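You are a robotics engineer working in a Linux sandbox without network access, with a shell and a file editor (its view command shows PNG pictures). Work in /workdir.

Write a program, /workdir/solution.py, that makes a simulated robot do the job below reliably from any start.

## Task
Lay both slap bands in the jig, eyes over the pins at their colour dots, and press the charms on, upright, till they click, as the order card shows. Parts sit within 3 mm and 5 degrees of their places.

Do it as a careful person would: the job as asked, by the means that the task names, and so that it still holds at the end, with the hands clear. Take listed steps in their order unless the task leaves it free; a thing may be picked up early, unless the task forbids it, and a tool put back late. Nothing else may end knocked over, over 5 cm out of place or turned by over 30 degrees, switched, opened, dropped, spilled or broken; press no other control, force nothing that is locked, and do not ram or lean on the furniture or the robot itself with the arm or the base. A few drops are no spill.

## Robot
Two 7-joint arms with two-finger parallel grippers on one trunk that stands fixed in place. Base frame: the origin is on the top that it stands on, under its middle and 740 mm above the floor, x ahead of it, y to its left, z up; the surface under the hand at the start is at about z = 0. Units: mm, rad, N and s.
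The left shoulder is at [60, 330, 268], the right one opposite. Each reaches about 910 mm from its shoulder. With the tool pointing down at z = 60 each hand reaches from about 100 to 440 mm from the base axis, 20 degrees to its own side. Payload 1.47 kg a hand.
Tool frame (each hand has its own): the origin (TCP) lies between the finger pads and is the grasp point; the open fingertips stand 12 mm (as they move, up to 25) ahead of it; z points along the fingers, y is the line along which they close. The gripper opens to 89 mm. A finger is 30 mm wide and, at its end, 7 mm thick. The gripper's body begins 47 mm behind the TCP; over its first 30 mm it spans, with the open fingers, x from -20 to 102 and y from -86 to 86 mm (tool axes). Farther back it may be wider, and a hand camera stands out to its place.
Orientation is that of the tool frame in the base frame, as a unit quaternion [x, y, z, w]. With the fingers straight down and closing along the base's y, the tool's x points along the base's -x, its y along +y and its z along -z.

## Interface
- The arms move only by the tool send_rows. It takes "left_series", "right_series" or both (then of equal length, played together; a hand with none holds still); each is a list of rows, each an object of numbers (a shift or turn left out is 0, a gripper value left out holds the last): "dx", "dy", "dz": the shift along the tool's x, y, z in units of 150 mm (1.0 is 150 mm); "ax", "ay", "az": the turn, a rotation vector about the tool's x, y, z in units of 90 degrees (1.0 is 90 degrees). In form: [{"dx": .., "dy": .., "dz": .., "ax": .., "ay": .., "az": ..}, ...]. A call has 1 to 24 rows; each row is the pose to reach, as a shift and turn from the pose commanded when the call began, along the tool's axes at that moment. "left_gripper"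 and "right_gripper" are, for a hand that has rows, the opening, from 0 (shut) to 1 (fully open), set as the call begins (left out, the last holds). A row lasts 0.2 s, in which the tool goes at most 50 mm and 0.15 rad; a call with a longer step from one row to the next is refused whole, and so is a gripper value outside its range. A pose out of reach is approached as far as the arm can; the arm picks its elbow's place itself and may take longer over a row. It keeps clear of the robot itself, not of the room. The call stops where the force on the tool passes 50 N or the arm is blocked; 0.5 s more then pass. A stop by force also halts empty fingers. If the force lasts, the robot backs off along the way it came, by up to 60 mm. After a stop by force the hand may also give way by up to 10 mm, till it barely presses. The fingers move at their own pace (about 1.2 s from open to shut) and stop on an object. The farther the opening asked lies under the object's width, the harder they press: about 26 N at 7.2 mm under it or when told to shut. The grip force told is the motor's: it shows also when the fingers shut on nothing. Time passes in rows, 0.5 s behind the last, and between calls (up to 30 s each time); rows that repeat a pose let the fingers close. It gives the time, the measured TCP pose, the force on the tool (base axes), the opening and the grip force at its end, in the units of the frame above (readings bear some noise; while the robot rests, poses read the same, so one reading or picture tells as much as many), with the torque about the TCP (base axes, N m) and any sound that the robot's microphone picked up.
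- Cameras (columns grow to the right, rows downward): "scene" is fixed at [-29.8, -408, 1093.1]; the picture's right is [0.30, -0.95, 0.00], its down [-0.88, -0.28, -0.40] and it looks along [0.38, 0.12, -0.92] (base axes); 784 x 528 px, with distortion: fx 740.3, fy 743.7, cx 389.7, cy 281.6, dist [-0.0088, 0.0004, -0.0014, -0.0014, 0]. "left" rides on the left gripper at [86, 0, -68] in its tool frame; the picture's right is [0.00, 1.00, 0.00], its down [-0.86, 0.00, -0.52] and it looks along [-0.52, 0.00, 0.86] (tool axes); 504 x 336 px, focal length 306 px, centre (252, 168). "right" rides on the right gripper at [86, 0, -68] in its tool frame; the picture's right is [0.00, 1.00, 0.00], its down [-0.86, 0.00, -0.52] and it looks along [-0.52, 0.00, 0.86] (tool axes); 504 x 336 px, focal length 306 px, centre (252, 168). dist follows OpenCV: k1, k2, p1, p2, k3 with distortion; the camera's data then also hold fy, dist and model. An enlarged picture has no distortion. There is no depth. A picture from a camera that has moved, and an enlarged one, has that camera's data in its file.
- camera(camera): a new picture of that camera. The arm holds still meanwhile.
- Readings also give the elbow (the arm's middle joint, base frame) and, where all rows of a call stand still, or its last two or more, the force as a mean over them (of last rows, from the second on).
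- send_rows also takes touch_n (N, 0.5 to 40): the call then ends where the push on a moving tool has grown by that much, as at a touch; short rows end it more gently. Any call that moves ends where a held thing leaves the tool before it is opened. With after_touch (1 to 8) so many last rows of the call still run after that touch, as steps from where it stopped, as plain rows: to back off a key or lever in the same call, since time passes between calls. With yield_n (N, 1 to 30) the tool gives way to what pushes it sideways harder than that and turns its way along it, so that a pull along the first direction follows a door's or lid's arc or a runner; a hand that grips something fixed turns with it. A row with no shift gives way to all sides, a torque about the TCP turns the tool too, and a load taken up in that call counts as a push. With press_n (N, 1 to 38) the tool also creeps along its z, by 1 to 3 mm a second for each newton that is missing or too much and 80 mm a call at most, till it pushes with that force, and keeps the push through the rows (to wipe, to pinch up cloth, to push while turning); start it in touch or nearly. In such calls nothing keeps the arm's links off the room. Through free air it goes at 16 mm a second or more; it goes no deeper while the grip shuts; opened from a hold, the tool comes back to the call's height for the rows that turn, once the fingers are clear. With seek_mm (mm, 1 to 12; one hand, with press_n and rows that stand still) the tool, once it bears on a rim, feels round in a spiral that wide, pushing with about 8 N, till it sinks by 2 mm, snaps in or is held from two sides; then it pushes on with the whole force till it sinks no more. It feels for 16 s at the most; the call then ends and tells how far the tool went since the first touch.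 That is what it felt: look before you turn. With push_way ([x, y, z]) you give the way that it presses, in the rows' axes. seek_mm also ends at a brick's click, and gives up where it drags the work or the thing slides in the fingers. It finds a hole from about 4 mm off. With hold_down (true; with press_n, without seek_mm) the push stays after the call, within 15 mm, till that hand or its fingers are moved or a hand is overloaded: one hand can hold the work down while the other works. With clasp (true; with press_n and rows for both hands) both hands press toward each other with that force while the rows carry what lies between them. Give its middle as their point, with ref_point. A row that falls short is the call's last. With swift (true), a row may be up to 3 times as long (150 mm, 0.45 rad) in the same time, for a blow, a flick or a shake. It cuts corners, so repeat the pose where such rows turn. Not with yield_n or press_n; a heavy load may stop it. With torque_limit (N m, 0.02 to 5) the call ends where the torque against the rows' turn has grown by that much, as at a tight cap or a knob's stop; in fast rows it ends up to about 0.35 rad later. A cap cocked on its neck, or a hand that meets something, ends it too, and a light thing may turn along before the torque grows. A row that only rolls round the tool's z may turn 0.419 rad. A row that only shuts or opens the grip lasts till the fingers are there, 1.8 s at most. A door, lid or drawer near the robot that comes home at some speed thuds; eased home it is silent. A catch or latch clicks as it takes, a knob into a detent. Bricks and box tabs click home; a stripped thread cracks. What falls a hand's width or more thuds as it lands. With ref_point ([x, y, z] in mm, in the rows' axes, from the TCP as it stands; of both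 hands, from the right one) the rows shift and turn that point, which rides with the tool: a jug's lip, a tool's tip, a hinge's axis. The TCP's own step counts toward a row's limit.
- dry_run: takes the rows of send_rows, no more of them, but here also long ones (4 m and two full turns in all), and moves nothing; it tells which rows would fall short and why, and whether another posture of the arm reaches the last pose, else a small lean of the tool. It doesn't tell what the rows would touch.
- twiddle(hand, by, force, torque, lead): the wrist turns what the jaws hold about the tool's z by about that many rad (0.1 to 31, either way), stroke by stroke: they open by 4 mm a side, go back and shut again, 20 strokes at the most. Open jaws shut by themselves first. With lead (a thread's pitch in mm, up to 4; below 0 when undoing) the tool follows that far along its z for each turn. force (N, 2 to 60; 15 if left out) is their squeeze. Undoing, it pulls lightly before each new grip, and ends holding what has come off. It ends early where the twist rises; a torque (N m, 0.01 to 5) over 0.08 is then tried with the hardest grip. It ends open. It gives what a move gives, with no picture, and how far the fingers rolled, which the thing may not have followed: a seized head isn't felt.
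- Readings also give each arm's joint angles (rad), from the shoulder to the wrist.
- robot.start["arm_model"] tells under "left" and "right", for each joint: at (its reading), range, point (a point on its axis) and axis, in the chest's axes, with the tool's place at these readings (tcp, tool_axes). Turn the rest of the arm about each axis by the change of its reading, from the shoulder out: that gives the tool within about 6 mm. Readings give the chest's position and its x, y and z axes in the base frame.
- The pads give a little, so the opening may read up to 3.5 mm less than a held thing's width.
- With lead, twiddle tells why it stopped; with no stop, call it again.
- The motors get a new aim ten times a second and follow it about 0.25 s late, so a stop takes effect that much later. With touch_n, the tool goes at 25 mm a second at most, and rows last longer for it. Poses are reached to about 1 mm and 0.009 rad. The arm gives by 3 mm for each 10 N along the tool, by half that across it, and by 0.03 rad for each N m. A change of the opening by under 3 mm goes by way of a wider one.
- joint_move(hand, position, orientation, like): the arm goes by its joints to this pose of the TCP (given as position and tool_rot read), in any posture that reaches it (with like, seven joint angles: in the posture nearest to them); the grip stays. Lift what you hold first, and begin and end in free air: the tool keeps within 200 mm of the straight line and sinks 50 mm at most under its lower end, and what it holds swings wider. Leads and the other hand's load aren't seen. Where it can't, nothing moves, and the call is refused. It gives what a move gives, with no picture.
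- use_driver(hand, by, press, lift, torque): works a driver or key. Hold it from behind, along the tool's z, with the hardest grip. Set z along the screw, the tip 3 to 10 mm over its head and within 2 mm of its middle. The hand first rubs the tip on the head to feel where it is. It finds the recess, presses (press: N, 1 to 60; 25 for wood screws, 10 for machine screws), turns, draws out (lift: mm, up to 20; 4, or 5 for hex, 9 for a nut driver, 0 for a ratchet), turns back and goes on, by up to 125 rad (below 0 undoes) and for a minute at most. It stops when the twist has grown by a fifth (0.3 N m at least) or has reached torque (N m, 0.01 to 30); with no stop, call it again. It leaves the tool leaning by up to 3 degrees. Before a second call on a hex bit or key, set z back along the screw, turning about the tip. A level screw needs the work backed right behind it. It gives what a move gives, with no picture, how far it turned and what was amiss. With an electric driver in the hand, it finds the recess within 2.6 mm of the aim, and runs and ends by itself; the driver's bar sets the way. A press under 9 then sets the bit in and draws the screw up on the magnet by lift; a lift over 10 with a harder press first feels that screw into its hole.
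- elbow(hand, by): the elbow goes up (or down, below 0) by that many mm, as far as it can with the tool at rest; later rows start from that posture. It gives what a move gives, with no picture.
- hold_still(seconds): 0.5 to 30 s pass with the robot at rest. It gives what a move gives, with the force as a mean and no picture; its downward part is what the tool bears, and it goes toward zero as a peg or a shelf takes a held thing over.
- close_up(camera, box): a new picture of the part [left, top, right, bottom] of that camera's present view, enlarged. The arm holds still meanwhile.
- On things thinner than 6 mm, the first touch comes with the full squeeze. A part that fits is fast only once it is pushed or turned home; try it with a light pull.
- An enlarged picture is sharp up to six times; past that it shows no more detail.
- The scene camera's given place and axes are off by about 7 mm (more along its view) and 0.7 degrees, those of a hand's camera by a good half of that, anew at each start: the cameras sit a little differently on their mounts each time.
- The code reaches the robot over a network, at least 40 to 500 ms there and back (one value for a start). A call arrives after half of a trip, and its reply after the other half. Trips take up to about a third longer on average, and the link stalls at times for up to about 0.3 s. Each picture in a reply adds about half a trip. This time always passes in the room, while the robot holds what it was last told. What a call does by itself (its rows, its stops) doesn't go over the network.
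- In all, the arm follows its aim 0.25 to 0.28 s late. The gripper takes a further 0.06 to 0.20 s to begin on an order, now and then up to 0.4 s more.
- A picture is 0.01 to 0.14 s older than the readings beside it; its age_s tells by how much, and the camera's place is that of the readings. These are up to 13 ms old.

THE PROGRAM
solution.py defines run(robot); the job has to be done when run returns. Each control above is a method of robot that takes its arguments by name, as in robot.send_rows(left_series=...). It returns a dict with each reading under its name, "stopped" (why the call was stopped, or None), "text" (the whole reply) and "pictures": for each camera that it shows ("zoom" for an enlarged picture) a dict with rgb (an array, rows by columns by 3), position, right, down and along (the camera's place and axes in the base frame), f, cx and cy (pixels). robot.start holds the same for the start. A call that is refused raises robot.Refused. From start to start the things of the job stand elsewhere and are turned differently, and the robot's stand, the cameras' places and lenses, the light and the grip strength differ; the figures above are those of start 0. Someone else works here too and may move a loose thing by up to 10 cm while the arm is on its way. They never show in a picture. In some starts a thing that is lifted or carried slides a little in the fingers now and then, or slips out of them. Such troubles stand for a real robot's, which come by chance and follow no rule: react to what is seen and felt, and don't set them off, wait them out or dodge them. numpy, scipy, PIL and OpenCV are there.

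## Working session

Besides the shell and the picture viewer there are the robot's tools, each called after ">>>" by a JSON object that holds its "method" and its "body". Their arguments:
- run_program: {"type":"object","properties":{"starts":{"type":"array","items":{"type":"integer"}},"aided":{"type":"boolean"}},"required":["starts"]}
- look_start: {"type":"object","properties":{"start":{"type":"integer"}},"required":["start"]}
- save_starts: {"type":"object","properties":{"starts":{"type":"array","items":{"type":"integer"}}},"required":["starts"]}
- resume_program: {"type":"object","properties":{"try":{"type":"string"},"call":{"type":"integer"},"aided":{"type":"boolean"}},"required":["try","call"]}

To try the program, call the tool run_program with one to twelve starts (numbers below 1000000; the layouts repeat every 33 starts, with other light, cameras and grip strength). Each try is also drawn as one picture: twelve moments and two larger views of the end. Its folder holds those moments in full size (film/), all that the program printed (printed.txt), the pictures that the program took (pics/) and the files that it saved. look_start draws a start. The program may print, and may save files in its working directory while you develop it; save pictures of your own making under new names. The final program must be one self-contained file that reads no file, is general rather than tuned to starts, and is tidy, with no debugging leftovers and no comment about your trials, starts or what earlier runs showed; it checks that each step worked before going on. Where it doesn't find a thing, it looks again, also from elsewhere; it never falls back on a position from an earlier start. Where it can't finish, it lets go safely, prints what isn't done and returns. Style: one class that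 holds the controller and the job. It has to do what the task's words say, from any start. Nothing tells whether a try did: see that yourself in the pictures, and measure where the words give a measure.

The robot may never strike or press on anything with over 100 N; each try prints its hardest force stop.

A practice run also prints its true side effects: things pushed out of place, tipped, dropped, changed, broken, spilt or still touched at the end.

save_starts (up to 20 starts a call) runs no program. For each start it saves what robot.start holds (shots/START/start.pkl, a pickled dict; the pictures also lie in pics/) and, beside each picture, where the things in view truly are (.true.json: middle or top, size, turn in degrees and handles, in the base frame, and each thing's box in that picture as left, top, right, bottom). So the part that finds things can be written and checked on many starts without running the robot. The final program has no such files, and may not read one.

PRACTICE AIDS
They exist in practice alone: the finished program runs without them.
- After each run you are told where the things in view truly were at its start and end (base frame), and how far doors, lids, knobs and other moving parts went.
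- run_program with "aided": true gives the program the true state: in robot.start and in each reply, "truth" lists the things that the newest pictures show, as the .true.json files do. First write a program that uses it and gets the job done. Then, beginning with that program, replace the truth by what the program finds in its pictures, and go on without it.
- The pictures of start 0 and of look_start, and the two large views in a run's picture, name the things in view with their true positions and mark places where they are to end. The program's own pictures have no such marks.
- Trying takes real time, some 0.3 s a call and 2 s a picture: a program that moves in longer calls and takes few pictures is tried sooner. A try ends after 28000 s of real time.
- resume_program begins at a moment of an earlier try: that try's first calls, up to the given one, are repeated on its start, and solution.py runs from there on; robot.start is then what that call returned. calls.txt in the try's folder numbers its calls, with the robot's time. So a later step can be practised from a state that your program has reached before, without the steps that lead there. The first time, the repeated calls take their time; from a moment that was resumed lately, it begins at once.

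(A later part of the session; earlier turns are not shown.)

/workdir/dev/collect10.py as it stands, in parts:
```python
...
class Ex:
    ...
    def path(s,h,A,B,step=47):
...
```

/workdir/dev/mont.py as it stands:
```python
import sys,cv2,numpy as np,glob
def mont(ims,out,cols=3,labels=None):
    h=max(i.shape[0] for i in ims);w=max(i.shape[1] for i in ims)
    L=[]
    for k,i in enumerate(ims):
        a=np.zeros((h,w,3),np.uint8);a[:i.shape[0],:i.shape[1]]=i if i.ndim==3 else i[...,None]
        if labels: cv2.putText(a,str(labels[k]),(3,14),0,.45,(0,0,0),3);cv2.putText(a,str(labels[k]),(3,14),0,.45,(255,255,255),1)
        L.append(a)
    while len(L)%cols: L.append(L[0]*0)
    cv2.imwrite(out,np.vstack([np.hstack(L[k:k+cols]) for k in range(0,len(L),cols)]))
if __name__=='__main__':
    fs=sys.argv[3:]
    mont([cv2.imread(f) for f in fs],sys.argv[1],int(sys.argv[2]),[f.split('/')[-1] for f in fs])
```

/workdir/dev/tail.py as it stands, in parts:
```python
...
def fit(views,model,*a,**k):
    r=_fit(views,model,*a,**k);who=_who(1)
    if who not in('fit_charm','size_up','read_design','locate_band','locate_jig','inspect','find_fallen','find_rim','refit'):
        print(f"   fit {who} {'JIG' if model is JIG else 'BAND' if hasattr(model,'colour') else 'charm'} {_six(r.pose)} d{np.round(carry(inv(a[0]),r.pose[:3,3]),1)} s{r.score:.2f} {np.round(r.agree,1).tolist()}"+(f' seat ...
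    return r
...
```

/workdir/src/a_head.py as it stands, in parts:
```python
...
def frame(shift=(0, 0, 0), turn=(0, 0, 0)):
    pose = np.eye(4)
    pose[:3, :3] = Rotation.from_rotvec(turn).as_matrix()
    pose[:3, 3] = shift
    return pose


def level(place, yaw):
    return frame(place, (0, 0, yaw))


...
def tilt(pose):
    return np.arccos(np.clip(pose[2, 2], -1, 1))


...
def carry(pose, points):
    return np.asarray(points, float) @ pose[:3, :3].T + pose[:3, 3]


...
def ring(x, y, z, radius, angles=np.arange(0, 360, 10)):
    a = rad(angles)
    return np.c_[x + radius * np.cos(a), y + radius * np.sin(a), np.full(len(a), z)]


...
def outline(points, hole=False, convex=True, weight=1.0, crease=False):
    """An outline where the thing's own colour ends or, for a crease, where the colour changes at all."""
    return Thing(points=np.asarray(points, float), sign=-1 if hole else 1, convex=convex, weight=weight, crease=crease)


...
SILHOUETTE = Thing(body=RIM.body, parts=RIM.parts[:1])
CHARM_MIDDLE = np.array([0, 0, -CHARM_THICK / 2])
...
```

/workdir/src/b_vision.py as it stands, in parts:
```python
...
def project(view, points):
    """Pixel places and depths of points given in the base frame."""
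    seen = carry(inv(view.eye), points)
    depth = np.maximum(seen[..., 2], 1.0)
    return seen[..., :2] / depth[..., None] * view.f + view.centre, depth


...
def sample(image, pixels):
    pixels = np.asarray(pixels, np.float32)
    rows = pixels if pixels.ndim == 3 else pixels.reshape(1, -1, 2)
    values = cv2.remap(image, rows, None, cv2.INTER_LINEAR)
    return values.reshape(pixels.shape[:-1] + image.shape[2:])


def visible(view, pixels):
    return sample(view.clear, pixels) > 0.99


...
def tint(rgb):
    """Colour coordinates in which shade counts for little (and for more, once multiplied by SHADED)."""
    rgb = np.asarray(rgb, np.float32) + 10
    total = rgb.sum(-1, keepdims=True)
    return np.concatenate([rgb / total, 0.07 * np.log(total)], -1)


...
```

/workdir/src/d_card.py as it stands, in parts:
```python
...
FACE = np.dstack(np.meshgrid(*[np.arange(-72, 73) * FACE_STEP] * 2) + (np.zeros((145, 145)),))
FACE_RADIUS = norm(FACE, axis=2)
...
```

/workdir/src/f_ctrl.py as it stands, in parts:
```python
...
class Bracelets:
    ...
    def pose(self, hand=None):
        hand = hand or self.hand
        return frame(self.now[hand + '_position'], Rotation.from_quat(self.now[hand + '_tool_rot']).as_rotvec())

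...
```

View /workdir/v/a.png

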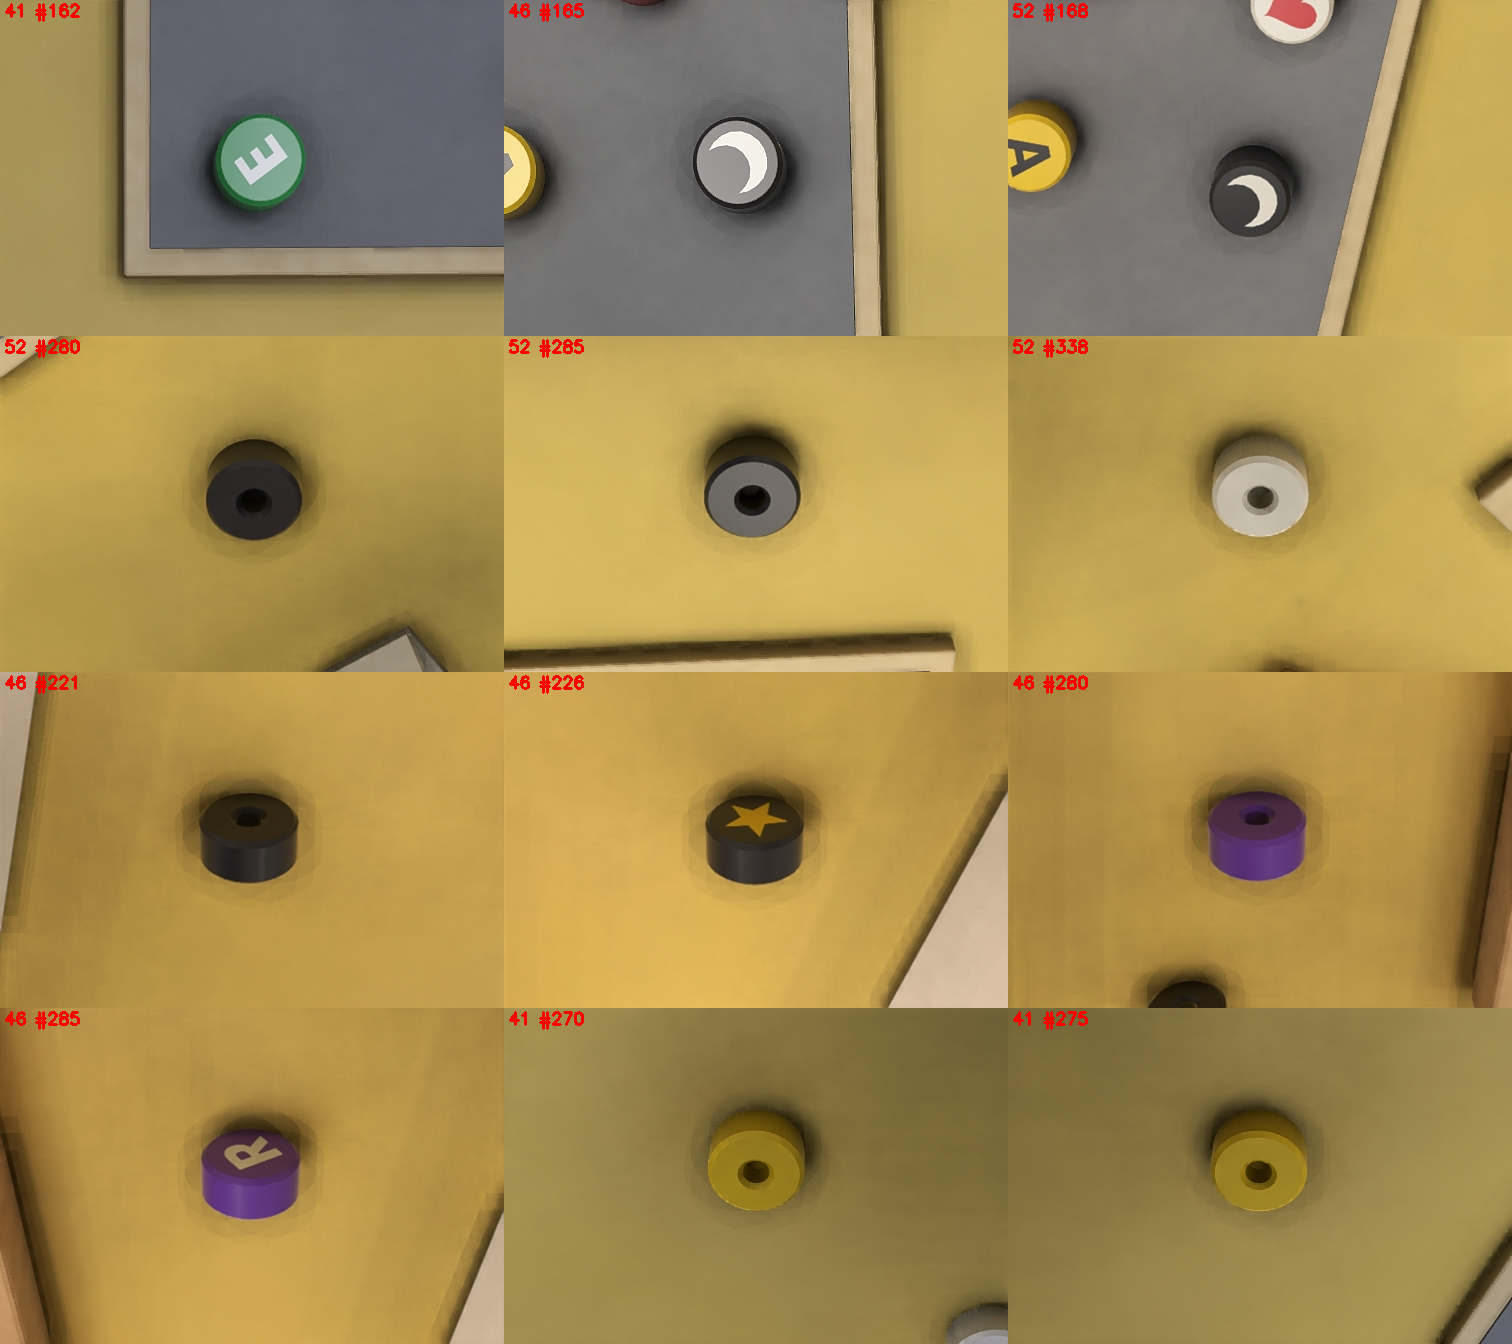

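```bash
cd /workdir; cat src/b_vision.py; sed -n 1,125p src/c_survey.py
```

```text
# ---------------------------------------------------------------- pictures

def project(view, points):
    """Pixel places and depths of points given in the base frame."""
    seen = carry(inv(view.eye), points)
    depth = np.maximum(seen[..., 2], 1.0)
    return seen[..., :2] / depth[..., None] * view.f + view.centre, depth


def ground(view, pixels, z):
    """Where the rays of these pixels meet the level z."""
    flat = (np.asarray(pixels, float) - view.centre) / view.f
    rays = np.concatenate([flat, np.ones_like(flat[..., :1])], -1) @ view.eye[:3, :3].T
    return view.eye[:3, 3] + rays * (z - view.eye[2, 3]) / np.minimum(rays[..., 2:], -1e-3)


def sample(image, pixels):
    pixels = np.asarray(pixels, np.float32)
    rows = pixels if pixels.ndim == 3 else pixels.reshape(1, -1, 2)
    values = cv2.remap(image, rows, None, cv2.INTER_LINEAR)
    return values.reshape(pixels.shape[:-1] + image.shape[2:])


def visible(view, pixels):
    return sample(view.clear, pixels) > 0.99


def hide(view, points, margin=2.0):
    """Leaves the convex body with these corners out of all later measurements in this view."""
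    pixels, depth = project(view, points)
    rim = np.vstack([pixels + np.outer(margin * view.f / depth, way) for way in product((-1, 1), repeat=2)])
    cv2.fillConvexPoly(view.clear, cv2.convexHull(np.clip(rim, -3e4, 3e4).astype(np.int32)), 0.0)


SHADED = np.float32([1, 1, 1, 2.5])


def tint(rgb):
    """Colour coordinates in which shade counts for little (and for more, once multiplied by SHADED)."""
    rgb = np.asarray(rgb, np.float32) + 10
    total = rgb.sum(-1, keepdims=True)
    return np.concatenate([rgb / total, 0.07 * np.log(total)], -1)


def camera_pose(picture):
    axes = Rotation.from_matrix(np.c_[picture['right'], picture['down'], picture['along']])
    return frame(picture['position'], axes.as_rotvec())


def make_view(picture, told, seat):
    """A picture made ready for measuring; seat is how its camera truly sits against the pose told for it."""
    rgb = np.asarray(picture['rgb'], np.float32)
    return Thing(rgb=rgb, tint=tint(cv2.GaussianBlur(rgb, (0, 0), 0.6)), told=told, eye=told @ seat,
                 f=picture['f'], centre=np.array([picture['cx'], picture['cy']]) - 0.5,
                 clear=np.ones(rgb.shape[:2], np.float32))


def trace(view, pose, part):
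    """Points along a part's outline as this view sees it, and its directions there (object frame)."""
    points, rays = part.points, carry(pose, part.points) - view.eye[:3, 3]
    if part.convex:
        shadow = rays[:, :2] / np.maximum(-rays[:, 2:], 1.0) * 100
        points = points[cv2.convexHull(shadow.astype(np.float32), returnPoints=False)[:, 0]]
    steps = np.roll(points, -1, 0) - points
    lengths = norm(steps, axis=1) + 1e-9
    run = np.r_[0, np.cumsum(lengths)]
    count = int(np.clip(run[-1] * view.f / norm(rays.mean(0)) / 2.5, 12, 240))
    at = (np.arange(count) + 0.5) * run[-1] / count
    index = np.searchsorted(run, at) - 1
    ways = steps[index] / lengths[index, None]
    return points[index] + ways * (at - run[index])[:, None], ways * part.sign


def find_edges(view, pose, model, reach):
    """Looks across the model's outlines, up to reach mm, for the place where its colour ends."""
    pixels, _ = project(view, carry(pose, model.body))
    pixels = pixels[visible(view, pixels)]
    colour = getattr(model, 'colour', None)
    if len(pixels) >= (3 if colour is None else 10):
        colour = np.median(sample(view.tint, pixels), 0)
    if colour is None:
        return None
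    traces = [trace(view, pose, part) for part in model.parts]
    points, ways = (np.vstack(column) for column in zip(*traces))
    parts = np.repeat(np.arange(len(traces)), [len(t[0]) for t in traces])
    pixels, depth = project(view, carry(pose, points))
    along = project(view, carry(pose, points + 0.1 * ways))[0] - pixels
    normals = np.c_[-along[:, 1], along[:, 0]] / (norm(along, axis=1, keepdims=True) + 1e-9)
    scale = view.f / depth
    span = np.maximum(reach * scale, 2.5)
    offsets = np.linspace(-1.4, 1.4, 29)
    lines = pixels[:, None] + normals[:, None] * (span[:, None] * offsets)[..., None]
    keep = visible(view, lines[:, 7:22]).all(1)
    if keep.sum() < 8:
        return None
    colours = sample(view.tint, lines[keep])
    foreign = np.minimum(norm(colours - colour, axis=2), 0.3)
    if hasattr(model, 'contrast'):
        foreign = sample(view.rgb, lines[keep]) @ model.contrast
        foreign *= 0.3 / max(np.median(np.ptp(foreign, axis=1)), 1.0)
    rise = ndimage.gaussian_filter1d(foreign, 1.3, axis=1, order=1)
    change = norm(ndimage.gaussian_filter1d(colours * SHADED, 1.3, axis=1, order=1), axis=2)
    rise = np.where(np.array([part.crease for part in model.parts])[parts[keep], None], change, rise)
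    rise *= ndimage.minimum_filter1d(visible(view, lines[keep]), 5, axis=1)
    best = 4 + np.argmax((rise * (1 - 0.3 * offsets ** 2))[:, 4:-4], 1)
    before, peak, after = (rise[np.arange(len(best)), best + k] for k in (-1, 0, 1))
    between = np.clip(0.5 * (before - after) / np.minimum(before - 2 * peak + after, -1e-9), -1, 1)
    found = pixels[keep] + normals[keep] * ((offsets[best] + 0.1 * between) * span[keep])[:, None]
    return Thing(view=view, points=points[keep], normals=normals[keep], found=found, parts=parts[keep],
                 scale=scale[keep], span=span[keep], sharp=peak > 0.004)


def fit(views, model, guess, spread, reaches=(6, 4, 2.5, 1.5, 1, 0.7), calibrate=False):
    """Fits a part's pose to its outlines in the views.

    spread tells how far the pose may lie from the guess (three shifts and three turns in the part's
    axes, the turns in degrees). With calibrate, the camera's seat on its mount is fitted too.
    The result holds the share of each outline that agrees with the pictures, and the points that do.
    """
    prior = np.r_[spread[:3], rad(spread[3:]), 0.5, [3.0] * 3 * calibrate, [0.01] * 3 * calibrate]
    weights = np.array([part.weight for part in model.parts])
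    state = np.zeros(len(prior))

    def unpack(x):
        seat = frame(x[7:10], x[10:]) if calibrate else np.eye(4)
        return guess @ frame(x[:3], x[3:6]), seat

    def misses(x):
        pose, seat = unpack(x)
        result = []
        for e, eye in edges:
            seen = carry(inv(eye @ seat) @ pose, e.points)
            pixels = seen[:, :2] / seen[:, 2:] * e.view.f + e.view.centre
            result.append(((pixels - e.found) * e.normals).sum(1) + x[6])
        return np.concatenate(result)

    for reach in reaches:
        pose, seat = unpack(state)
        edges = [(find_edges(Thing(**{**vars(v), 'eye': v.eye @ seat}), pose, model, reach), v.eye) for v in views]
        edges = [(e, eye) for e, eye in edges if e]
        if not edges:
            return Thing(pose=guess, seat=np.eye(4), agree=0 * weights, seen=0 * weights, matched=np.empty((0, 3)), score=0.0)
        points, parts, scale, span, sharp = (np.concatenate([getattr(e, name) for e, _ in edges])
                                             for name in ('points', 'parts', 'scale', 'span', 'sharp'))
        trust = sharp * weights[parts] / (0.8 ** 2 + (0.15 * scale) ** 2)
        miss = misses(state)
        slopes = np.stack([misses(state + 1e-3 * step) - miss for step in np.diag(prior)], 1) * 1e3
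        change = np.zeros(len(prior))
        for width in (0.8, 0.4, 0.25, 0.2):
            weight = trust / (1 + ((miss + slopes @ change) / (width * span)) ** 2)
            change = -np.linalg.solve(slopes.T * weight @ slopes + np.eye(len(prior)),
                                      slopes.T * weight @ miss + state / prior)
        state = state + change * prior
    good = sharp & (np.abs(misses(state)) < 0.7 + 0.3 * scale)
    seen = np.bincount(parts, minlength=len(weights))
    agree = np.bincount(parts, good, len(weights)) / np.maximum(seen, 1)
    pose, seat = unpack(state)
    return Thing(pose=pose, seat=seat, agree=agree, seen=seen, matched=points[good],
                 score=float(np.average(agree, weights=np.minimum(seen, 12))))


# ---------------------------------------------------------------- finding things on the table

MAP_STEP = 2.0
MAP = np.stack(np.meshgrid(np.arange(-40, 800, MAP_STEP), np.arange(-900, 900, MAP_STEP), indexing='ij'), -1)


def on_map(image, places):
    """Reads a map of the table at these places."""
    cells = (np.asarray(places, float)[..., :2] - MAP[0, 0]) / MAP_STEP
    return sample(image.astype(np.float32), cells[..., ::-1])


def mosaic(views, images, z):
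    """Lays one-channel images of the views onto the level z; each spot comes from its most central view."""
    points = np.dstack([MAP, np.full(MAP.shape[:2], z)])
    result, best = np.zeros((2,) + MAP.shape[:2], np.float32)
    for view, image in zip(views, images):
        pixels, _ = project(view, points)
        inside = sample(ndimage.distance_transform_edt(np.pad(view.clear, 1))[1:-1, 1:-1].astype(np.float32), pixels)
        better = inside > np.maximum(best, 1)
        result[better], best[better] = sample(image.astype(np.float32), pixels)[better], inside[better]
    return result


def has_hue(view, colour):
    way, chroma = colour[:3] - 1 / 3, view.tint[..., :3] - 1 / 3
    along = chroma @ way / (way @ way)
    across = norm(chroma - along[..., None] * way, axis=2)
    return (along > 0.55) & (across < 0.4 * along * norm(way)) & (view.clear > 0.5)


def bare_table(view, colour):
    """Where the view shows the table, whose colour is about this one."""
    chroma = cv2.GaussianBlur(view.tint, (0, 0), 1.0)[..., :3]
    alike = (norm(chroma - colour[:3], axis=2) < 0.05) & (view.clear > 0.5)
    return norm(chroma - np.median(chroma[alike], 0), axis=2) < 0.04 if alike.mean() > 0.02 else alike


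def colour_at(views, points):
    looks = [(view, project(view, points)[0]) for view in views]
    colours = np.vstack([sample(view.tint, pixels)[visible(view, pixels)] for view, pixels in looks])
    return np.median(colours, 0) if len(colours) else None


def spots(view, width, z):
    """Places and strengths of things about this wide that differ from all round them, clearest first."""
    size = width * view.f / (view.eye[2, 3] - z)
    colours = np.dstack([view.tint[..., 1:] * SHADED[1:], view.tint[..., 0], view.clear])
    weakest, ways = np.ones_like(view.clear), np.zeros_like(view.clear)
    for way in ring(0, 0, 0, size * 1.1, np.arange(0, 360, 15))[:, :2]:
        beside = cv2.warpAffine(colours, np.c_[np.eye(2), way], tuple(PICTURE))
        known = (beside[..., 4] * view.clear > 0.99).astype(np.float32)
        differs = np.minimum(norm((beside - colours)[..., :4], axis=2), 0.2) * known
        share, total = (cv2.GaussianBlur(image, (0, 0), size / 4) for image in (known, differs))
        weakest = np.where(share > 0.8, np.minimum(weakest, total / (share + 1e-6)), weakest)
        ways += share > 0.8
    strength = weakest * (ways > 13)
    rows, columns = np.nonzero((strength > 0.03) & (strength == ndimage.maximum_filter(strength, int(size * 1.3) | 1)))
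    order = np.argsort(-strength[rows, columns])
    return ground(view, np.c_[columns, rows][order], z), strength[rows, columns][order]


def locate_jig(views):
    """The jig's rough pose, from the pattern of its two dots and four guides."""
    found = np.vstack([spots(view, 11.0, JIG_TOP)[0] for view in views])[:, :2]
    marks = np.vstack([DOTS, GUIDES])[:, :2]
    gaps = norm(found[:, None] - found, axis=2)
    guesses = []
    for a, b in product(marks[:2], marks[2:]):
        for i, j in zip(*np.nonzero(np.abs(gaps - norm(b - a)) < 9)):
            yaw = np.arctan2(*(found[j] - found[i])[::-1]) - np.arctan2(*(b - a)[::-1])
            turn = np.array([[np.cos(yaw), np.sin(yaw)], [-np.sin(yaw), np.cos(yaw)]])
            centre = (found[i] + found[j] - (a + b) @ turn) / 2
            misses = norm((marks @ turn + centre)[:, None] - found, axis=2).min(1)
            between = (np.abs((found - centre) @ turn.T) < (125, 12)).all(1).sum()
            guesses.append((np.minimum(misses, 12).sum() + 4 * between, *centre, yaw))
    poses = []
    for _, x, y, yaw in sorted(guesses):
        if len(poses) < 8 and all(norm(p[:2, 3] - (x, y)) > 8 or abs(wrap(heading(p) - yaw)) > 0.1 for p in poses):
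            poses.append(level((x, y, JIG_TOP), yaw))
    fits = [fit([view], JIG, pose, (9, 9, 5, .3, .3, 3), (10, 7, 4, 3)) for pose in poses for view in views]
    return max(fits, key=lambda result: result.agree[1:] @ (result.seen[1:] > 5) + result.agree[0], default=None)


def band_guesses(views, colour):
    """Rough poses of the long, narrow things of this colour, the longest first."""
    top = REST_TOP + BAND_THICK
    mask = ndimage.binary_fill_holes(mosaic(views, [has_hue(view, colour) for view in views], top) > 0.5)
    labels, _ = ndimage.label(mask)
    guesses = []
    for label in 1 + np.nonzero(np.bincount(labels.ravel())[1:] * MAP_STEP ** 2 > 1500)[0]:
        places = MAP[labels == label]
        way = np.linalg.eigh(np.cov(places.T))[1][:, 1]
        along = (places - places.mean(0)) @ way
        width = np.sqrt(12) * np.std(places @ (way[1], -way[0]))
        if 90 < np.ptp(along) < 270 and 15 < width < 40:
            middle = places.mean(0) + way * (along.max() + along.min()) / 2
            guesses.append((np.ptp(along), level((*middle, top), np.arctan2(way[1], way[0]))))
    return [pose for _, pose in sorted(guesses, key=lambda guess: -guess[0])]


def shows_ends(band):
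    """Whether a band's fit rests on both its ends, without which it could be off by a stud."""
    return all((band.matched[:, 0] * side > 111).sum() >= 3 for side in (1, -1))


def locate_band(view, colour):
    """The pose of the band of this colour, where the view shows its eye and both its ends, or None."""
    fits = []
    for guess, z, turn in product(band_guesses([view], colour)[:2], (BAND_THICK, JIG_TOP), (0, np.pi)):
        place = ground(view, project(view, guess[:3, 3])[0], z)
        found = fit([view], BAND, level(place, heading(guess) + turn), (6, 6, 8, 2, 4, 3), (6, 4, 2.5, 1.5, 1))
        if shows_ends(found) and found.score > 0.5 and found.agree[1] > 0.3:
            fits.append(found)
    return max(fits, key=lambda result: result.score).pose if fits else None


def laid_flat(view, pose, levels):
    """The pose put onto the nearest of these levels, along its line of sight, if it about lies there."""
    z = min(levels, key=lambda height: abs(height - pose[2, 3]))
    if abs(z - pose[2, 3]) > 3.4 or abs(pose[2, 0]) > rad(2) or tilt(pose) > LEANING:
        return pose
    return level(ground(view, project(view, pose[:3, 3])[0], z), heading(pose))
```

```bash
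cd /workdir; cp solution.py /tmp/sol18.py; cat > dev/replay.py <<'E'
import sys,pickle,os,re
import numpy as np
class Refused(Exception): pass
class Done(BaseException): pass
class Fake:
    Refused=Refused
    def __init__(s,run):
        s.f=open(f'/workdir/runs/{run}/rec.pkl','rb');s.start=pickle.load(s.f)[2];s.n=0
    def __getattr__(s,name):
        def call(**k):
            try: e=pickle.load(s.f)
            except EOFError: raise Done('end')
            s.n+=1
            if e[0]!=name: raise Done(f'diverged at {s.n}: {e[0]} vs {name}')
            if isinstance(e[2],str): raise Refused(e[2])
            return e[2]
        return call
def load(path):
    g={'__name__':'sol'};exec(compile(open(path).read(),path,'exec'),g);return g
E
cat > /tmp/col.py <<'E'
import sys; sys.path.insert(0,'/workdir/dev')
from replay import *
import copy
run=sys.argv[1]; g=load('/tmp/sol18.py'); os.makedirs('/tmp/rp_'+run,exist_ok=True); os.chdir('/tmp/rp_'+run)
out=[]; old=g['_ff']; F=Fake(run)
def ff(views,place):
    r=old(views,place); out.append(dict(n=F.n,views=[dict(rgb=v.rgb.astype(np.uint8),eye=v.eye,f=v.f,centre=v.centre,clear=v.clear.astype(np.uint8)) for v in views],place=place,r=r)); return r
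g['_ff']=ff
class Rec(g['_Rec']):
    def __init__(s,robot): s.r=robot;s.start=robot.start;s.Refused=Refused;s.f=open('/dev/null','wb');s.n=0
g['_Rec']=Rec
so=sys.stdout
try: g['run'](F)
except Done as x: print(x,file=so)
pickle.dump(out,open(f'/tmp/ff_{run}.pkl','wb')); print(len(out),file=so)
E
(time python3 /tmp/col.py 018_start41) 2>&1 | tail -5 & (python3 /tmp/col.py 018_start52 | tail -1; python3 /tmp/col.py 018_start46| tail -1); wait
```

```text
111
95

real	2m20.654s
user	2m16.847s
sys	0m0.949s
95
```

```bash
cd /workdir; cat > /tmp/ffl.py <<'E'
import sys; sys.path.insert(0,'/workdir/dev')
from lib import *
def V(d):
    rgb=d['rgb'].astype(np.float32)
    return Thing(rgb=rgb,tint=tint(cv2.GaussianBlur(rgb,(0,0),0.6)),eye=d['eye'],f=d['f'],centre=d['centre'],clear=d['clear'].astype(np.float32))
D=[]
for s in (41,52,46):
    for e in pickle.load(open(f'/tmp/ff_018_start{s}.pkl','rb')): e['s']=s; D.append(e)
def thumb(e,k=0,size=74):
    v=V(e['views'][k]); p,d=project(v,e['place']); r=22*v.f/d
    M=np.array([[2*r/size,0,p[0]-r],[0,2*r/size,p[1]-r]])
    return cv2.warpAffine(v.rgb[...,::-1].astype(np.uint8),M,(size,size),flags=cv2.WARP_INVERSE_MAP|cv2.INTER_AREA)
E
cat > /tmp/t1.py <<'E'
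from ffl import *
mont([thumb(e) for e in D],'/workdir/v/a.png',20,[f"{i}{'*' if e['r'] is not None else ''}{'+' if len(e['views'])>1 else ''}" for i,e in enumerate(D)])
E
cd /tmp; python3 t1.py
```

```text
(no output)
```

View /workdir/v/a.png

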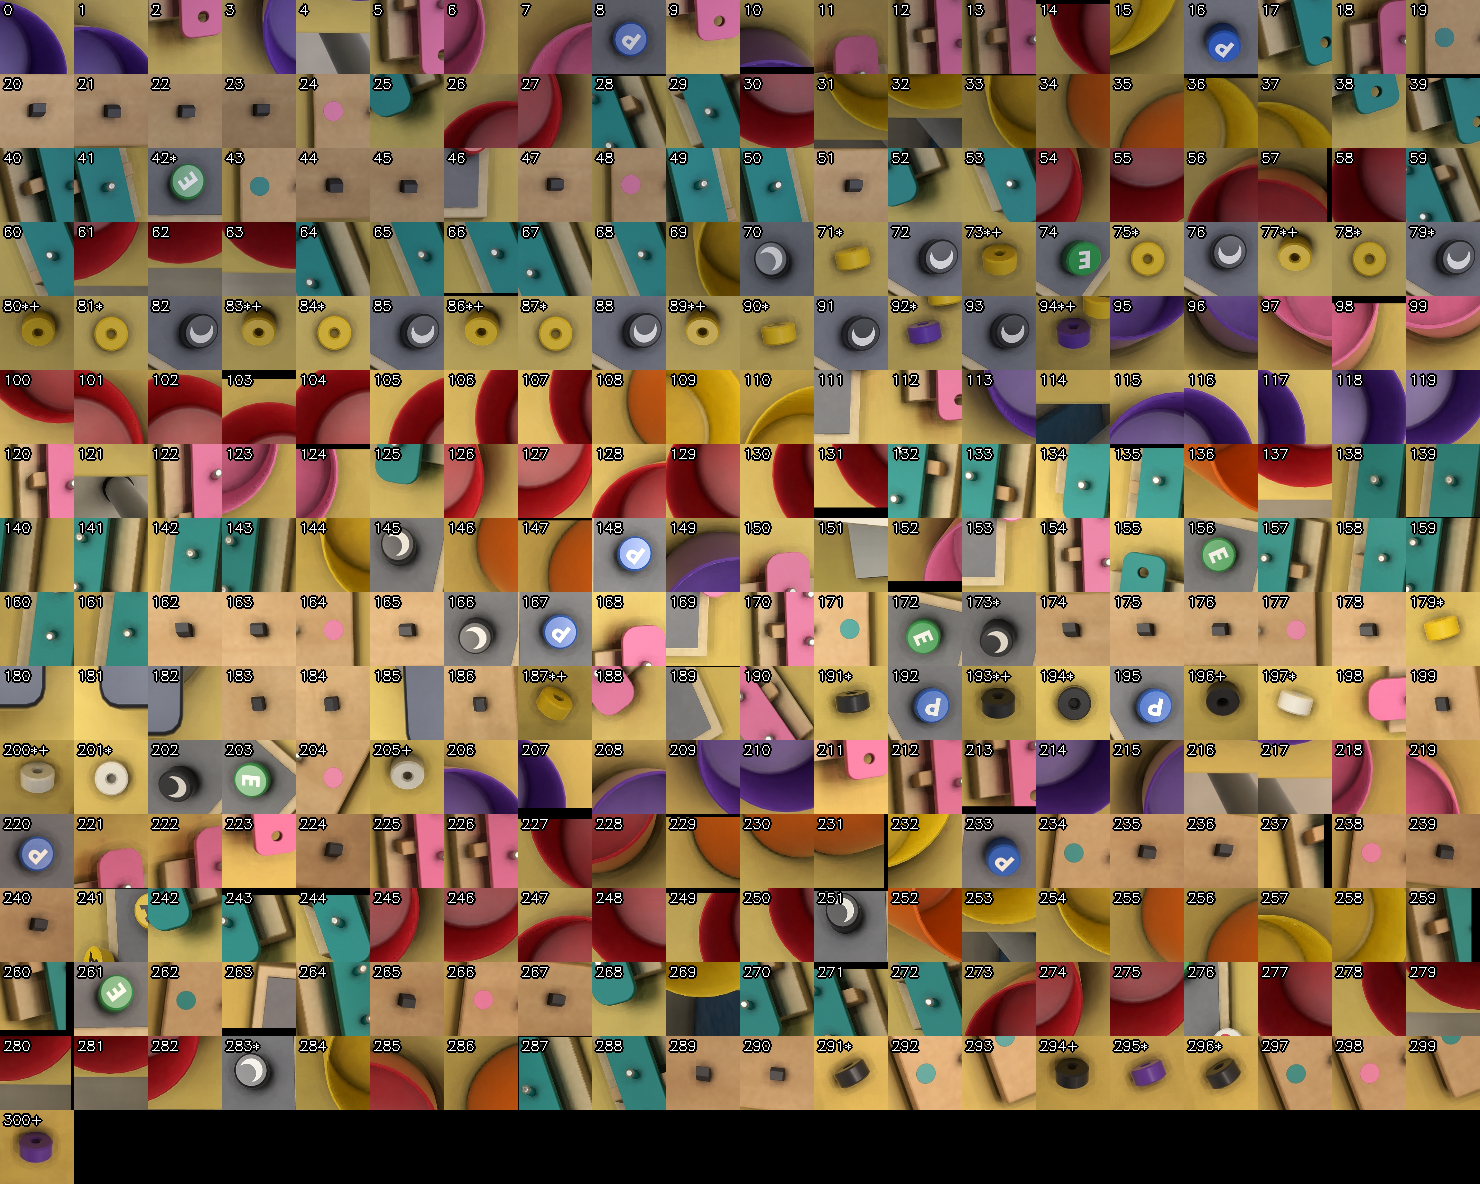

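```bash
cat > /tmp/t2.py <<'E'
from ffl import *
import time
POS1=[71,75,78,81,84,87,90,92,179,191,194,197,201,291,295,296]
POS2=[73,77,80,83,86,89,94,187,193,196,200,205,294,300]
DEC=[8,16,42,70,72,74,76,79,82,85,88,91,93,145,148,156,166,167,172,173,192,195,202,203,220,233,251,261,283]
pts=np.vstack([ring(0,0,z,r,np.arange(0,360,5)) for z,r in ((0,9),(-1,10),(-9.4,10),(-10,9.4))])
body=np.vstack([ring(0,0,z,8.3) for z in (0,-10)])
M={'crease':SILHOUETTE,'own':Thing(body=body,parts=[outline(pts)])}
def bodyfit(views,place,model):
    leans = [(0, 0), *product([35], range(0, 360, 60)), *product([90], range(0, 180, 20))]
    guesses = [level(place, rad(yaw)) @ frame(turn=(0, rad(lean), 0)) @ frame(-CHARM_MIDDLE) for lean, yaw in leans]
    return max((fit(views, model, guess, (6, 6, 6, 12, 12, .001), (4, 2.5, 1.5, 1, 0.6)) for guess in guesses),key=lambda result: result.score)
if __name__=='__main__':
  for name,L in (('pos1',POS1),('pos2',POS2),('dec',DEC)):
    print(name)
    for i in L:
        e=D[i];vs=[V(v) for v in e['views']];o=[]
        for k,m in M.items():
            r=bodyfit(vs,e['place'],m);t=np.degrees(tilt(r.pose));o.append(f"{k} s{r.score:.2f} t{min(t,180-t):3.0f} {np.round(carry(r.pose,CHARM_MIDDLE),0)}")
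        print(i,*o,sep=' | ')
E
cd /tmp; python3 t2.py
```

```text
pos1
71 | crease s1.00 t 87 [ 484. -143.    6.] | own s1.00 t 88 [ 484. -143.    6.]
75 | crease s1.00 t  1 [458. -91.   8.] | own s1.00 t  2 [458. -91.  10.]
78 | crease s1.00 t  0 [ 472. -153.    7.] | own s1.00 t  2 [ 472. -153.   11.]
81 | crease s1.00 t  2 [ 472. -152.    9.] | own s1.00 t  2 [ 472. -152.   12.]
84 | crease s0.99 t  1 [ 472. -158.    8.] | own s1.00 t  1 [ 472. -158.   11.]
87 | crease s1.00 t  1 [ 468. -152.    9.] | own s1.00 t  2 [ 468. -152.   12.]
90 | crease s0.99 t 87 [ 459. -142.    5.] | own s1.00 t 88 [ 459. -142.    6.]
92 | crease s1.00 t 87 [ 484. -141.    6.] | own s0.99 t 89 [ 484. -141.    6.]
179 | crease s1.00 t 86 [146.  12.   5.] | own s1.00 t 88 [145.  12.   6.]
191 | crease s0.90 t 88 [456. 169.   9.] | own s0.54 t 64 [456. 169.   6.]
194 | crease s0.95 t  0 [458. 172.   6.] | own s1.00 t 11 [460. 174.  -4.]
197 | crease s1.00 t 88 [198.  88.  11.] | own s1.00 t 90 [198.  88.  12.]
201 | crease s1.00 t 11 [ 482. -228.    8.] | own s1.00 t 11 [ 482. -227.   10.]
291 | crease s0.94 t 87 [506. 327.   6.] | own s0.51 t 66 [506. 326.   7.]
295 | crease s0.91 t 88 [481. 275.  10.] | own s1.00 t 90 [481. 275.   8.]
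296 | crease s1.00 t 53 [506. 328.   4.] | own s0.50 t 89 [507. 329.   1.]
pos2
73 | crease s0.98 t 89 [ 484. -143.   10.] | own s0.96 t 90 [ 484. -143.   10.]
77 | crease s0.99 t  2 [459. -91.   5.] | own s0.75 t 73 [458. -92.   7.]
80 | crease s1.00 t  1 [ 472. -153.    5.] | own s0.95 t  0 [ 472. -153.    5.]
83 | crease s0.98 t  3 [ 472. -151.    5.] | own s0.75 t 35 [ 471. -152.    7.]
86 | crease s1.00 t  1 [ 472. -158.    5.] | own s0.92 t  1 [ 472. -158.    5.]
89 | crease s1.00 t  2 [ 468. -151.    5.] | own s0.70 t 74 [ 467. -151.    7.]
94 | crease s1.00 t 90 [ 483. -142.   10.] | own s0.98 t 89 [ 483. -142.   10.]
187 | crease s0.87 t 90 [145.  12.  10.] | own s0.88 t 90 [145.  12.  10.]
193 | crease s0.89 t 90 [455. 169.  10.] | own s0.75 t 90 [456. 169.  10.]
196 | crease s0.72 t 40 [457. 173.   7.] | own s0.57 t 85 [458. 173.   6.]
200 | crease s0.95 t 90 [198.  88.   9.] | own s0.94 t 90 [198.  88.  10.]
205 | crease s0.76 t 34 [ 483. -229.    6.] | own s1.00 t  1 [ 482. -228.    5.]
294 | crease s0.72 t 90 [506. 326.   9.] | own s0.57 t 90 [506. 326.   9.]
300 | crease s0.66 t 23 [482. 276.   9.] | own s0.66 t 22 [482. 274.  11.]
dec
8 | crease s1.00 t  5 [381. 499.  15.] | own s0.88 t 10 [379. 499. -10.]
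16 | crease s1.00 t  2 [382. 501.  10.] | own s0.99 t  1 [382. 501.  10.]
42 | crease s0.95 t 66 [376.  52.  -6.] | own s1.00 t 13 [375.  50. -16.]
70 | crease s0.92 t 33 [379. -42.  -1.] | own s1.00 t 12 [377. -38. -12.]
72 | crease s0.78 t 28 [379. -41.   1.] | own s0.59 t 39 [378. -38.  -3.]
74 | crease s0.62 t 78 [379.  61.   2.] | own s0.96 t  8 [379.  58.  10.]
76 | crease s0.79 t 61 [380. -41.  -7.] | own s0.95 t 13 [378. -38. -12.]
79 | crease s0.81 t 27 [378. -39.  -3.] | own s0.69 t 76 [375. -31. -18.]
82 | crease s0.80 t 21 [379. -40.  -2.] | own s0.64 t 79 [376. -34. -10.]
85 | crease s0.81 t 22 [378. -39.  -5.] | own s0.63 t 77 [375. -33. -12.]
88 | crease s0.81 t 21 [378. -39.  -6.] | own s0.76 t 31 [374. -30. -21.]
91 | crease s0.79 t 20 [379. -39.  -6.] | own s0.73 t 19 [378. -32. -13.]
93 | crease s0.81 t  4 [379. -41.   4.] | own s0.36 t 80 [380. -41.  -2.]
145 | crease s0.80 t 17 [ 382. -357.   -9.] | own s0.46 t 22 [ 381. -354.   -7.]
148 | crease s0.95 t  8 [378. 197.  -3.] | own s1.00 t  8 [378. 197. -12.]
156 | crease s1.00 t  5 [ 407. -264.   14.] | own s0.91 t  4 [ 405. -265.    1.]
166 | crease s0.91 t 24 [ 384. -362.   12.] | own s0.69 t 14 [ 382. -370.   -8.]
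167 | crease s0.98 t 44 [378. 202.  -9.] | own s0.94 t  9 [377. 202. -10.]
172 | crease s1.00 t  5 [ 407. -264.   13.] | own s1.00 t  7 [ 406. -265.    9.]
173 | crease s0.96 t  4 [ 384. -365.    8.] | own s0.31 t 44 [ 383. -363.   11.]
192 | crease s1.00 t  3 [381. 198.  13.] | own s0.96 t 22 [382. 197.  21.]
195 | crease s0.84 t 45 [380. 199.   9.] | own s0.99 t  2 [380. 198.  12.]
202 | crease s0.70 t 17 [ 383. -365.   10.] | own s0.33 t  8 [ 382. -367.    7.]
203 | crease s0.99 t 27 [ 401. -275.  -18.] | own s0.99 t 39 [ 399. -277.  -29.]
220 | crease s1.00 t  9 [365. 485.  11.] | own s1.00 t  4 [362. 484. -12.]
233 | crease s0.99 t  6 [365. 487.   9.] | own s1.00 t  1 [365. 487.  10.]
251 | crease s0.72 t 27 [372. -68.   1.] | own s0.48 t 42 [374. -68.  11.]
261 | crease s0.99 t  3 [367.  27.   7.] | own s0.87 t 15 [364.  22.  -8.]
283 | crease s0.99 t 11 [368. -67.  -9.] | own s0.87 t 11 [368. -67. -11.]
```

```bash
cat > /tmp/t3.py <<'E'
from t2 import *
def marks(views,face):
    out=[]
    for view in views:
        way = carry(inv(face), view.eye[:3, 3])
        pixels = project(view, carry(face, FACE))[0]
        annulus = (FACE_RADIUS > 4.5) & (FACE_RADIUS < 7.5) & visible(view, pixels)
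        if way[2] > 0.3 * norm(way) and annulus.sum() > 4000:
            colours = cv2.GaussianBlur(np.log(sample(view.rgb, pixels)+10), (0, 0), 2.0)
            plain=np.median(colours[annulus], 0)
            out.append((np.percentile(norm(colours[annulus] - plain, axis=1), 90), (plain-np.median(colours[FACE_RADIUS<2],0)).mean()))
    return np.round(out,2).tolist()
def bodyfit2(views,place,model):
    leans = [(0, 0), *product([35], range(0, 360, 60)), *product([90], range(0, 180, 20))]
    best=None
    for spread,reaches in ((6,(5,3,2,1,0.6)),(2,(1.5,1,0.6))):
        guesses = [level(place, rad(yaw)) @ frame(turn=(0, rad(lean), 0)) @ frame(-CHARM_MIDDLE) for lean, yaw in leans]
        fits=[fit(views, model, guess, (spread,spread,spread, 12, 12, .001), reaches) for guess in guesses]
        best=max(fits+([best] if best else []),key=lambda result: result.score)
        place=carry(best.pose,CHARM_MIDDLE)
    return best
flip=frame(2*CHARM_MIDDLE,(np.pi,0,0))
if __name__=='__main__':
  for name,L in (('pos1',POS1),('pos2',POS2),('dec',DEC)):
    print(name)
    for i in L:
        e=D[i];vs=[V(v) for v in e['views']]
        r=bodyfit2(vs,e['place'],Thing(body=body,parts=[outline(pts,crease=True)]));t=np.degrees(tilt(r.pose));up,lo=sorted((r.pose,r.pose@flip),key=tilt)
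        print(i,f"s{r.score:.2f} t{min(t,180-t):3.0f} {np.round(carry(r.pose,CHARM_MIDDLE),0)}",marks(vs,up),marks(vs,lo))
E
cd /tmp; python3 t3.py
```

```text
pos1
71 s1.00 t 88 [ 485. -143.    4.] [] []
75 s1.00 t  1 [458. -91.   8.] [[0.05000000074505806, 0.49000000953674316]] []
78 s1.00 t  1 [ 472. -153.    7.] [[0.05000000074505806, 0.4699999988079071]] []
81 s1.00 t  1 [ 472. -152.    9.] [[0.05000000074505806, 0.4699999988079071]] []
84 s1.00 t  1 [ 472. -158.    8.] [[0.05000000074505806, 0.46000000834465027]] []
87 s1.00 t  1 [ 468. -152.    9.] [[0.05000000074505806, 0.46000000834465027]] []
90 s1.00 t 88 [ 459. -142.    4.] [] []
92 s1.00 t 89 [ 484. -141.    4.] [] []
179 s1.00 t 88 [146.  12.   4.] [] []
191 s0.98 t 89 [456. 170.   6.] [] []
194 s1.00 t  6 [458. 172.   5.] [[0.07000000029802322, 0.4300000071525574]] []
197 s1.00 t 70 [198.  88.  13.] [] []
201 s1.00 t  1 [ 482. -228.    6.] [[0.019999999552965164, 0.7099999785423279]] []
291 s0.90 t 89 [506. 327.   5.] [] []
295 s0.98 t 90 [481. 275.   7.] [] []
296 s1.00 t 89 [506. 329.   3.] [[0.2800000011920929, 0.7300000190734863]] []
pos2
73 s0.99 t 89 [ 484. -143.   10.] [[0.1899999976158142, 0.4699999988079071]] [[0.7300000190734863, 0.33000001311302185]]
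77 s0.99 t  2 [459. -91.   5.] [[0.12999999523162842, 1.590000033378601], [0.05000000074505806, 0.8999999761581421]] []
80 s1.00 t  1 [ 472. -153.    5.] [[0.03999999910593033, 1.1200000047683716], [0.03999999910593033, 1.2599999904632568]] []
83 s0.98 t  3 [ 472. -151.    5.] [[0.10999999940395355, 1.5299999713897705], [0.05999999865889549, 0.9100000262260437]] []
86 s1.00 t  1 [ 472. -158.    5.] [[0.05000000074505806, 1.409999966621399], [0.07999999821186066, 1.0]] []
89 s1.00 t  2 [ 468. -151.    5.] [[0.03999999910593033, 1.7000000476837158], [0.15000000596046448, 0.8500000238418579]] []
94 s1.00 t 90 [ 483. -142.   10.] [[0.7799999713897705, -0.47999998927116394]] [[0.27000001072883606, 0.4099999964237213]]
187 s0.93 t 90 [145.  12.  10.] [[0.25999999046325684, 0.5400000214576721]] [[0.8100000023841858, 0.3499999940395355]]
193 s0.86 t 90 [456. 169.  10.] [[0.75, -0.4699999988079071]] [[0.20999999344348907, 0.5899999737739563]]
196 s0.95 t  0 [459. 172.   4.] [[0.05000000074505806, 1.059999942779541], [0.05000000074505806, 2.0]] []
200 s0.96 t 90 [198.  88.   9.] [[1.1699999570846558, 0.5600000023841858]] [[0.2199999988079071, 0.3799999952316284]]
205 s1.00 t  0 [ 482. -228.    5.] [[0.03999999910593033, 1.2799999713897705], [0.05000000074505806, 1.1399999856948853]] []
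294 s0.72 t 90 [506. 326.   9.] [[0.20999999344348907, 0.6600000262260437]] [[0.800000011920929, -0.5199999809265137]]
300 s0.73 t 90 [481. 275.   9.] [[1.159999966621399, -0.6000000238418579]] [[0.25999999046325684, 0.5600000023841858]]
dec
8 s1.00 t  4 [381. 499.  15.] [[0.4399999976158142, -0.4000000059604645]] []
16 s1.00 t  2 [382. 501.  10.] [[1.090000033378601, -0.7200000286102295]] []
42 s0.98 t 14 [375.  51.  -8.] [[0.550000011920929, -0.3499999940395355]] []
70 s1.00 t 13 [376. -37. -17.] [[0.5199999809265137, 0.2199999988079071]] []
72 s0.82 t 73 [379. -41.   1.] [[1.6799999475479126, -0.7599999904632568]] []
74 s0.97 t  6 [379.  63.   1.] [[1.5800000429153442, -0.8999999761581421]] []
76 s0.98 t 18 [378. -38. -11.] [[0.6399999856948853, 0.3700000047683716]] []
79 s0.80 t 26 [378. -39.  -3.] [[0.9599999785423279, 0.17000000178813934]] []
82 s0.80 t 21 [378. -39.  -4.] [[1.5700000524520874, 0.0]] []
85 s0.81 t 20 [378. -39.  -6.] [[1.590000033378601, 0.0]] []
88 s0.92 t  7 [378. -41.   3.] [[0.7099999785423279, 0.41999998688697815]] []
91 s0.79 t 19 [379. -39.  -6.] [[1.590000033378601, 0.03999999910593033]] []
93 s0.95 t  1 [379. -41.   5.] [[1.2799999713897705, 0.30000001192092896]] []
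145 s0.80 t  2 [ 382. -356.   -8.] [[0.6100000143051147, 0.3499999940395355]] []
148 s0.98 t 38 [377. 196.  -6.] [[0.3100000023841858, -0.14000000059604645]] []
156 s1.00 t  5 [ 407. -264.   15.] [[0.6000000238418579, -0.5199999809265137]] []
166 s0.94 t 11 [ 383. -367.   -2.] [[0.5299999713897705, 0.30000001192092896]] []
167 s1.00 t  4 [380. 199.  10.] [[0.38999998569488525, -0.27000001072883606]] []
172 s1.00 t  5 [ 407. -264.   13.] [[0.699999988079071, -0.5899999737739563]] []
173 s0.96 t  1 [ 384. -365.    8.] [[1.190000057220459, 0.4000000059604645]] []
192 s1.00 t  3 [381. 198.  14.] [[0.5899999737739563, -0.4300000071525574]] []
195 s1.00 t 20 [378. 202.  -1.] [[0.9399999976158142, -0.4300000071525574]] []
202 s0.93 t  1 [ 382. -366.    8.] [[1.340000033378601, 0.3700000047683716]] []
203 s0.99 t 27 [ 400. -276.  -23.] [[0.6299999952316284, -0.09000000357627869]] []
220 s1.00 t  7 [365. 484.  11.] [[0.46000000834465027, -0.4000000059604645]] []
233 s1.00 t  2 [366. 484.  15.] [[0.9599999785423279, -0.699999988079071]] []
251 s0.83 t 73 [372. -69.   3.] [[1.8300000429153442, -0.7900000214576721]] []
261 s0.95 t 36 [364.  22.  -6.] [[0.75, -0.4099999964237213]] []
283 s0.97 t  9 [368. -67. -10.] [[0.5099999904632568, 0.15000000596046448]] []
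```

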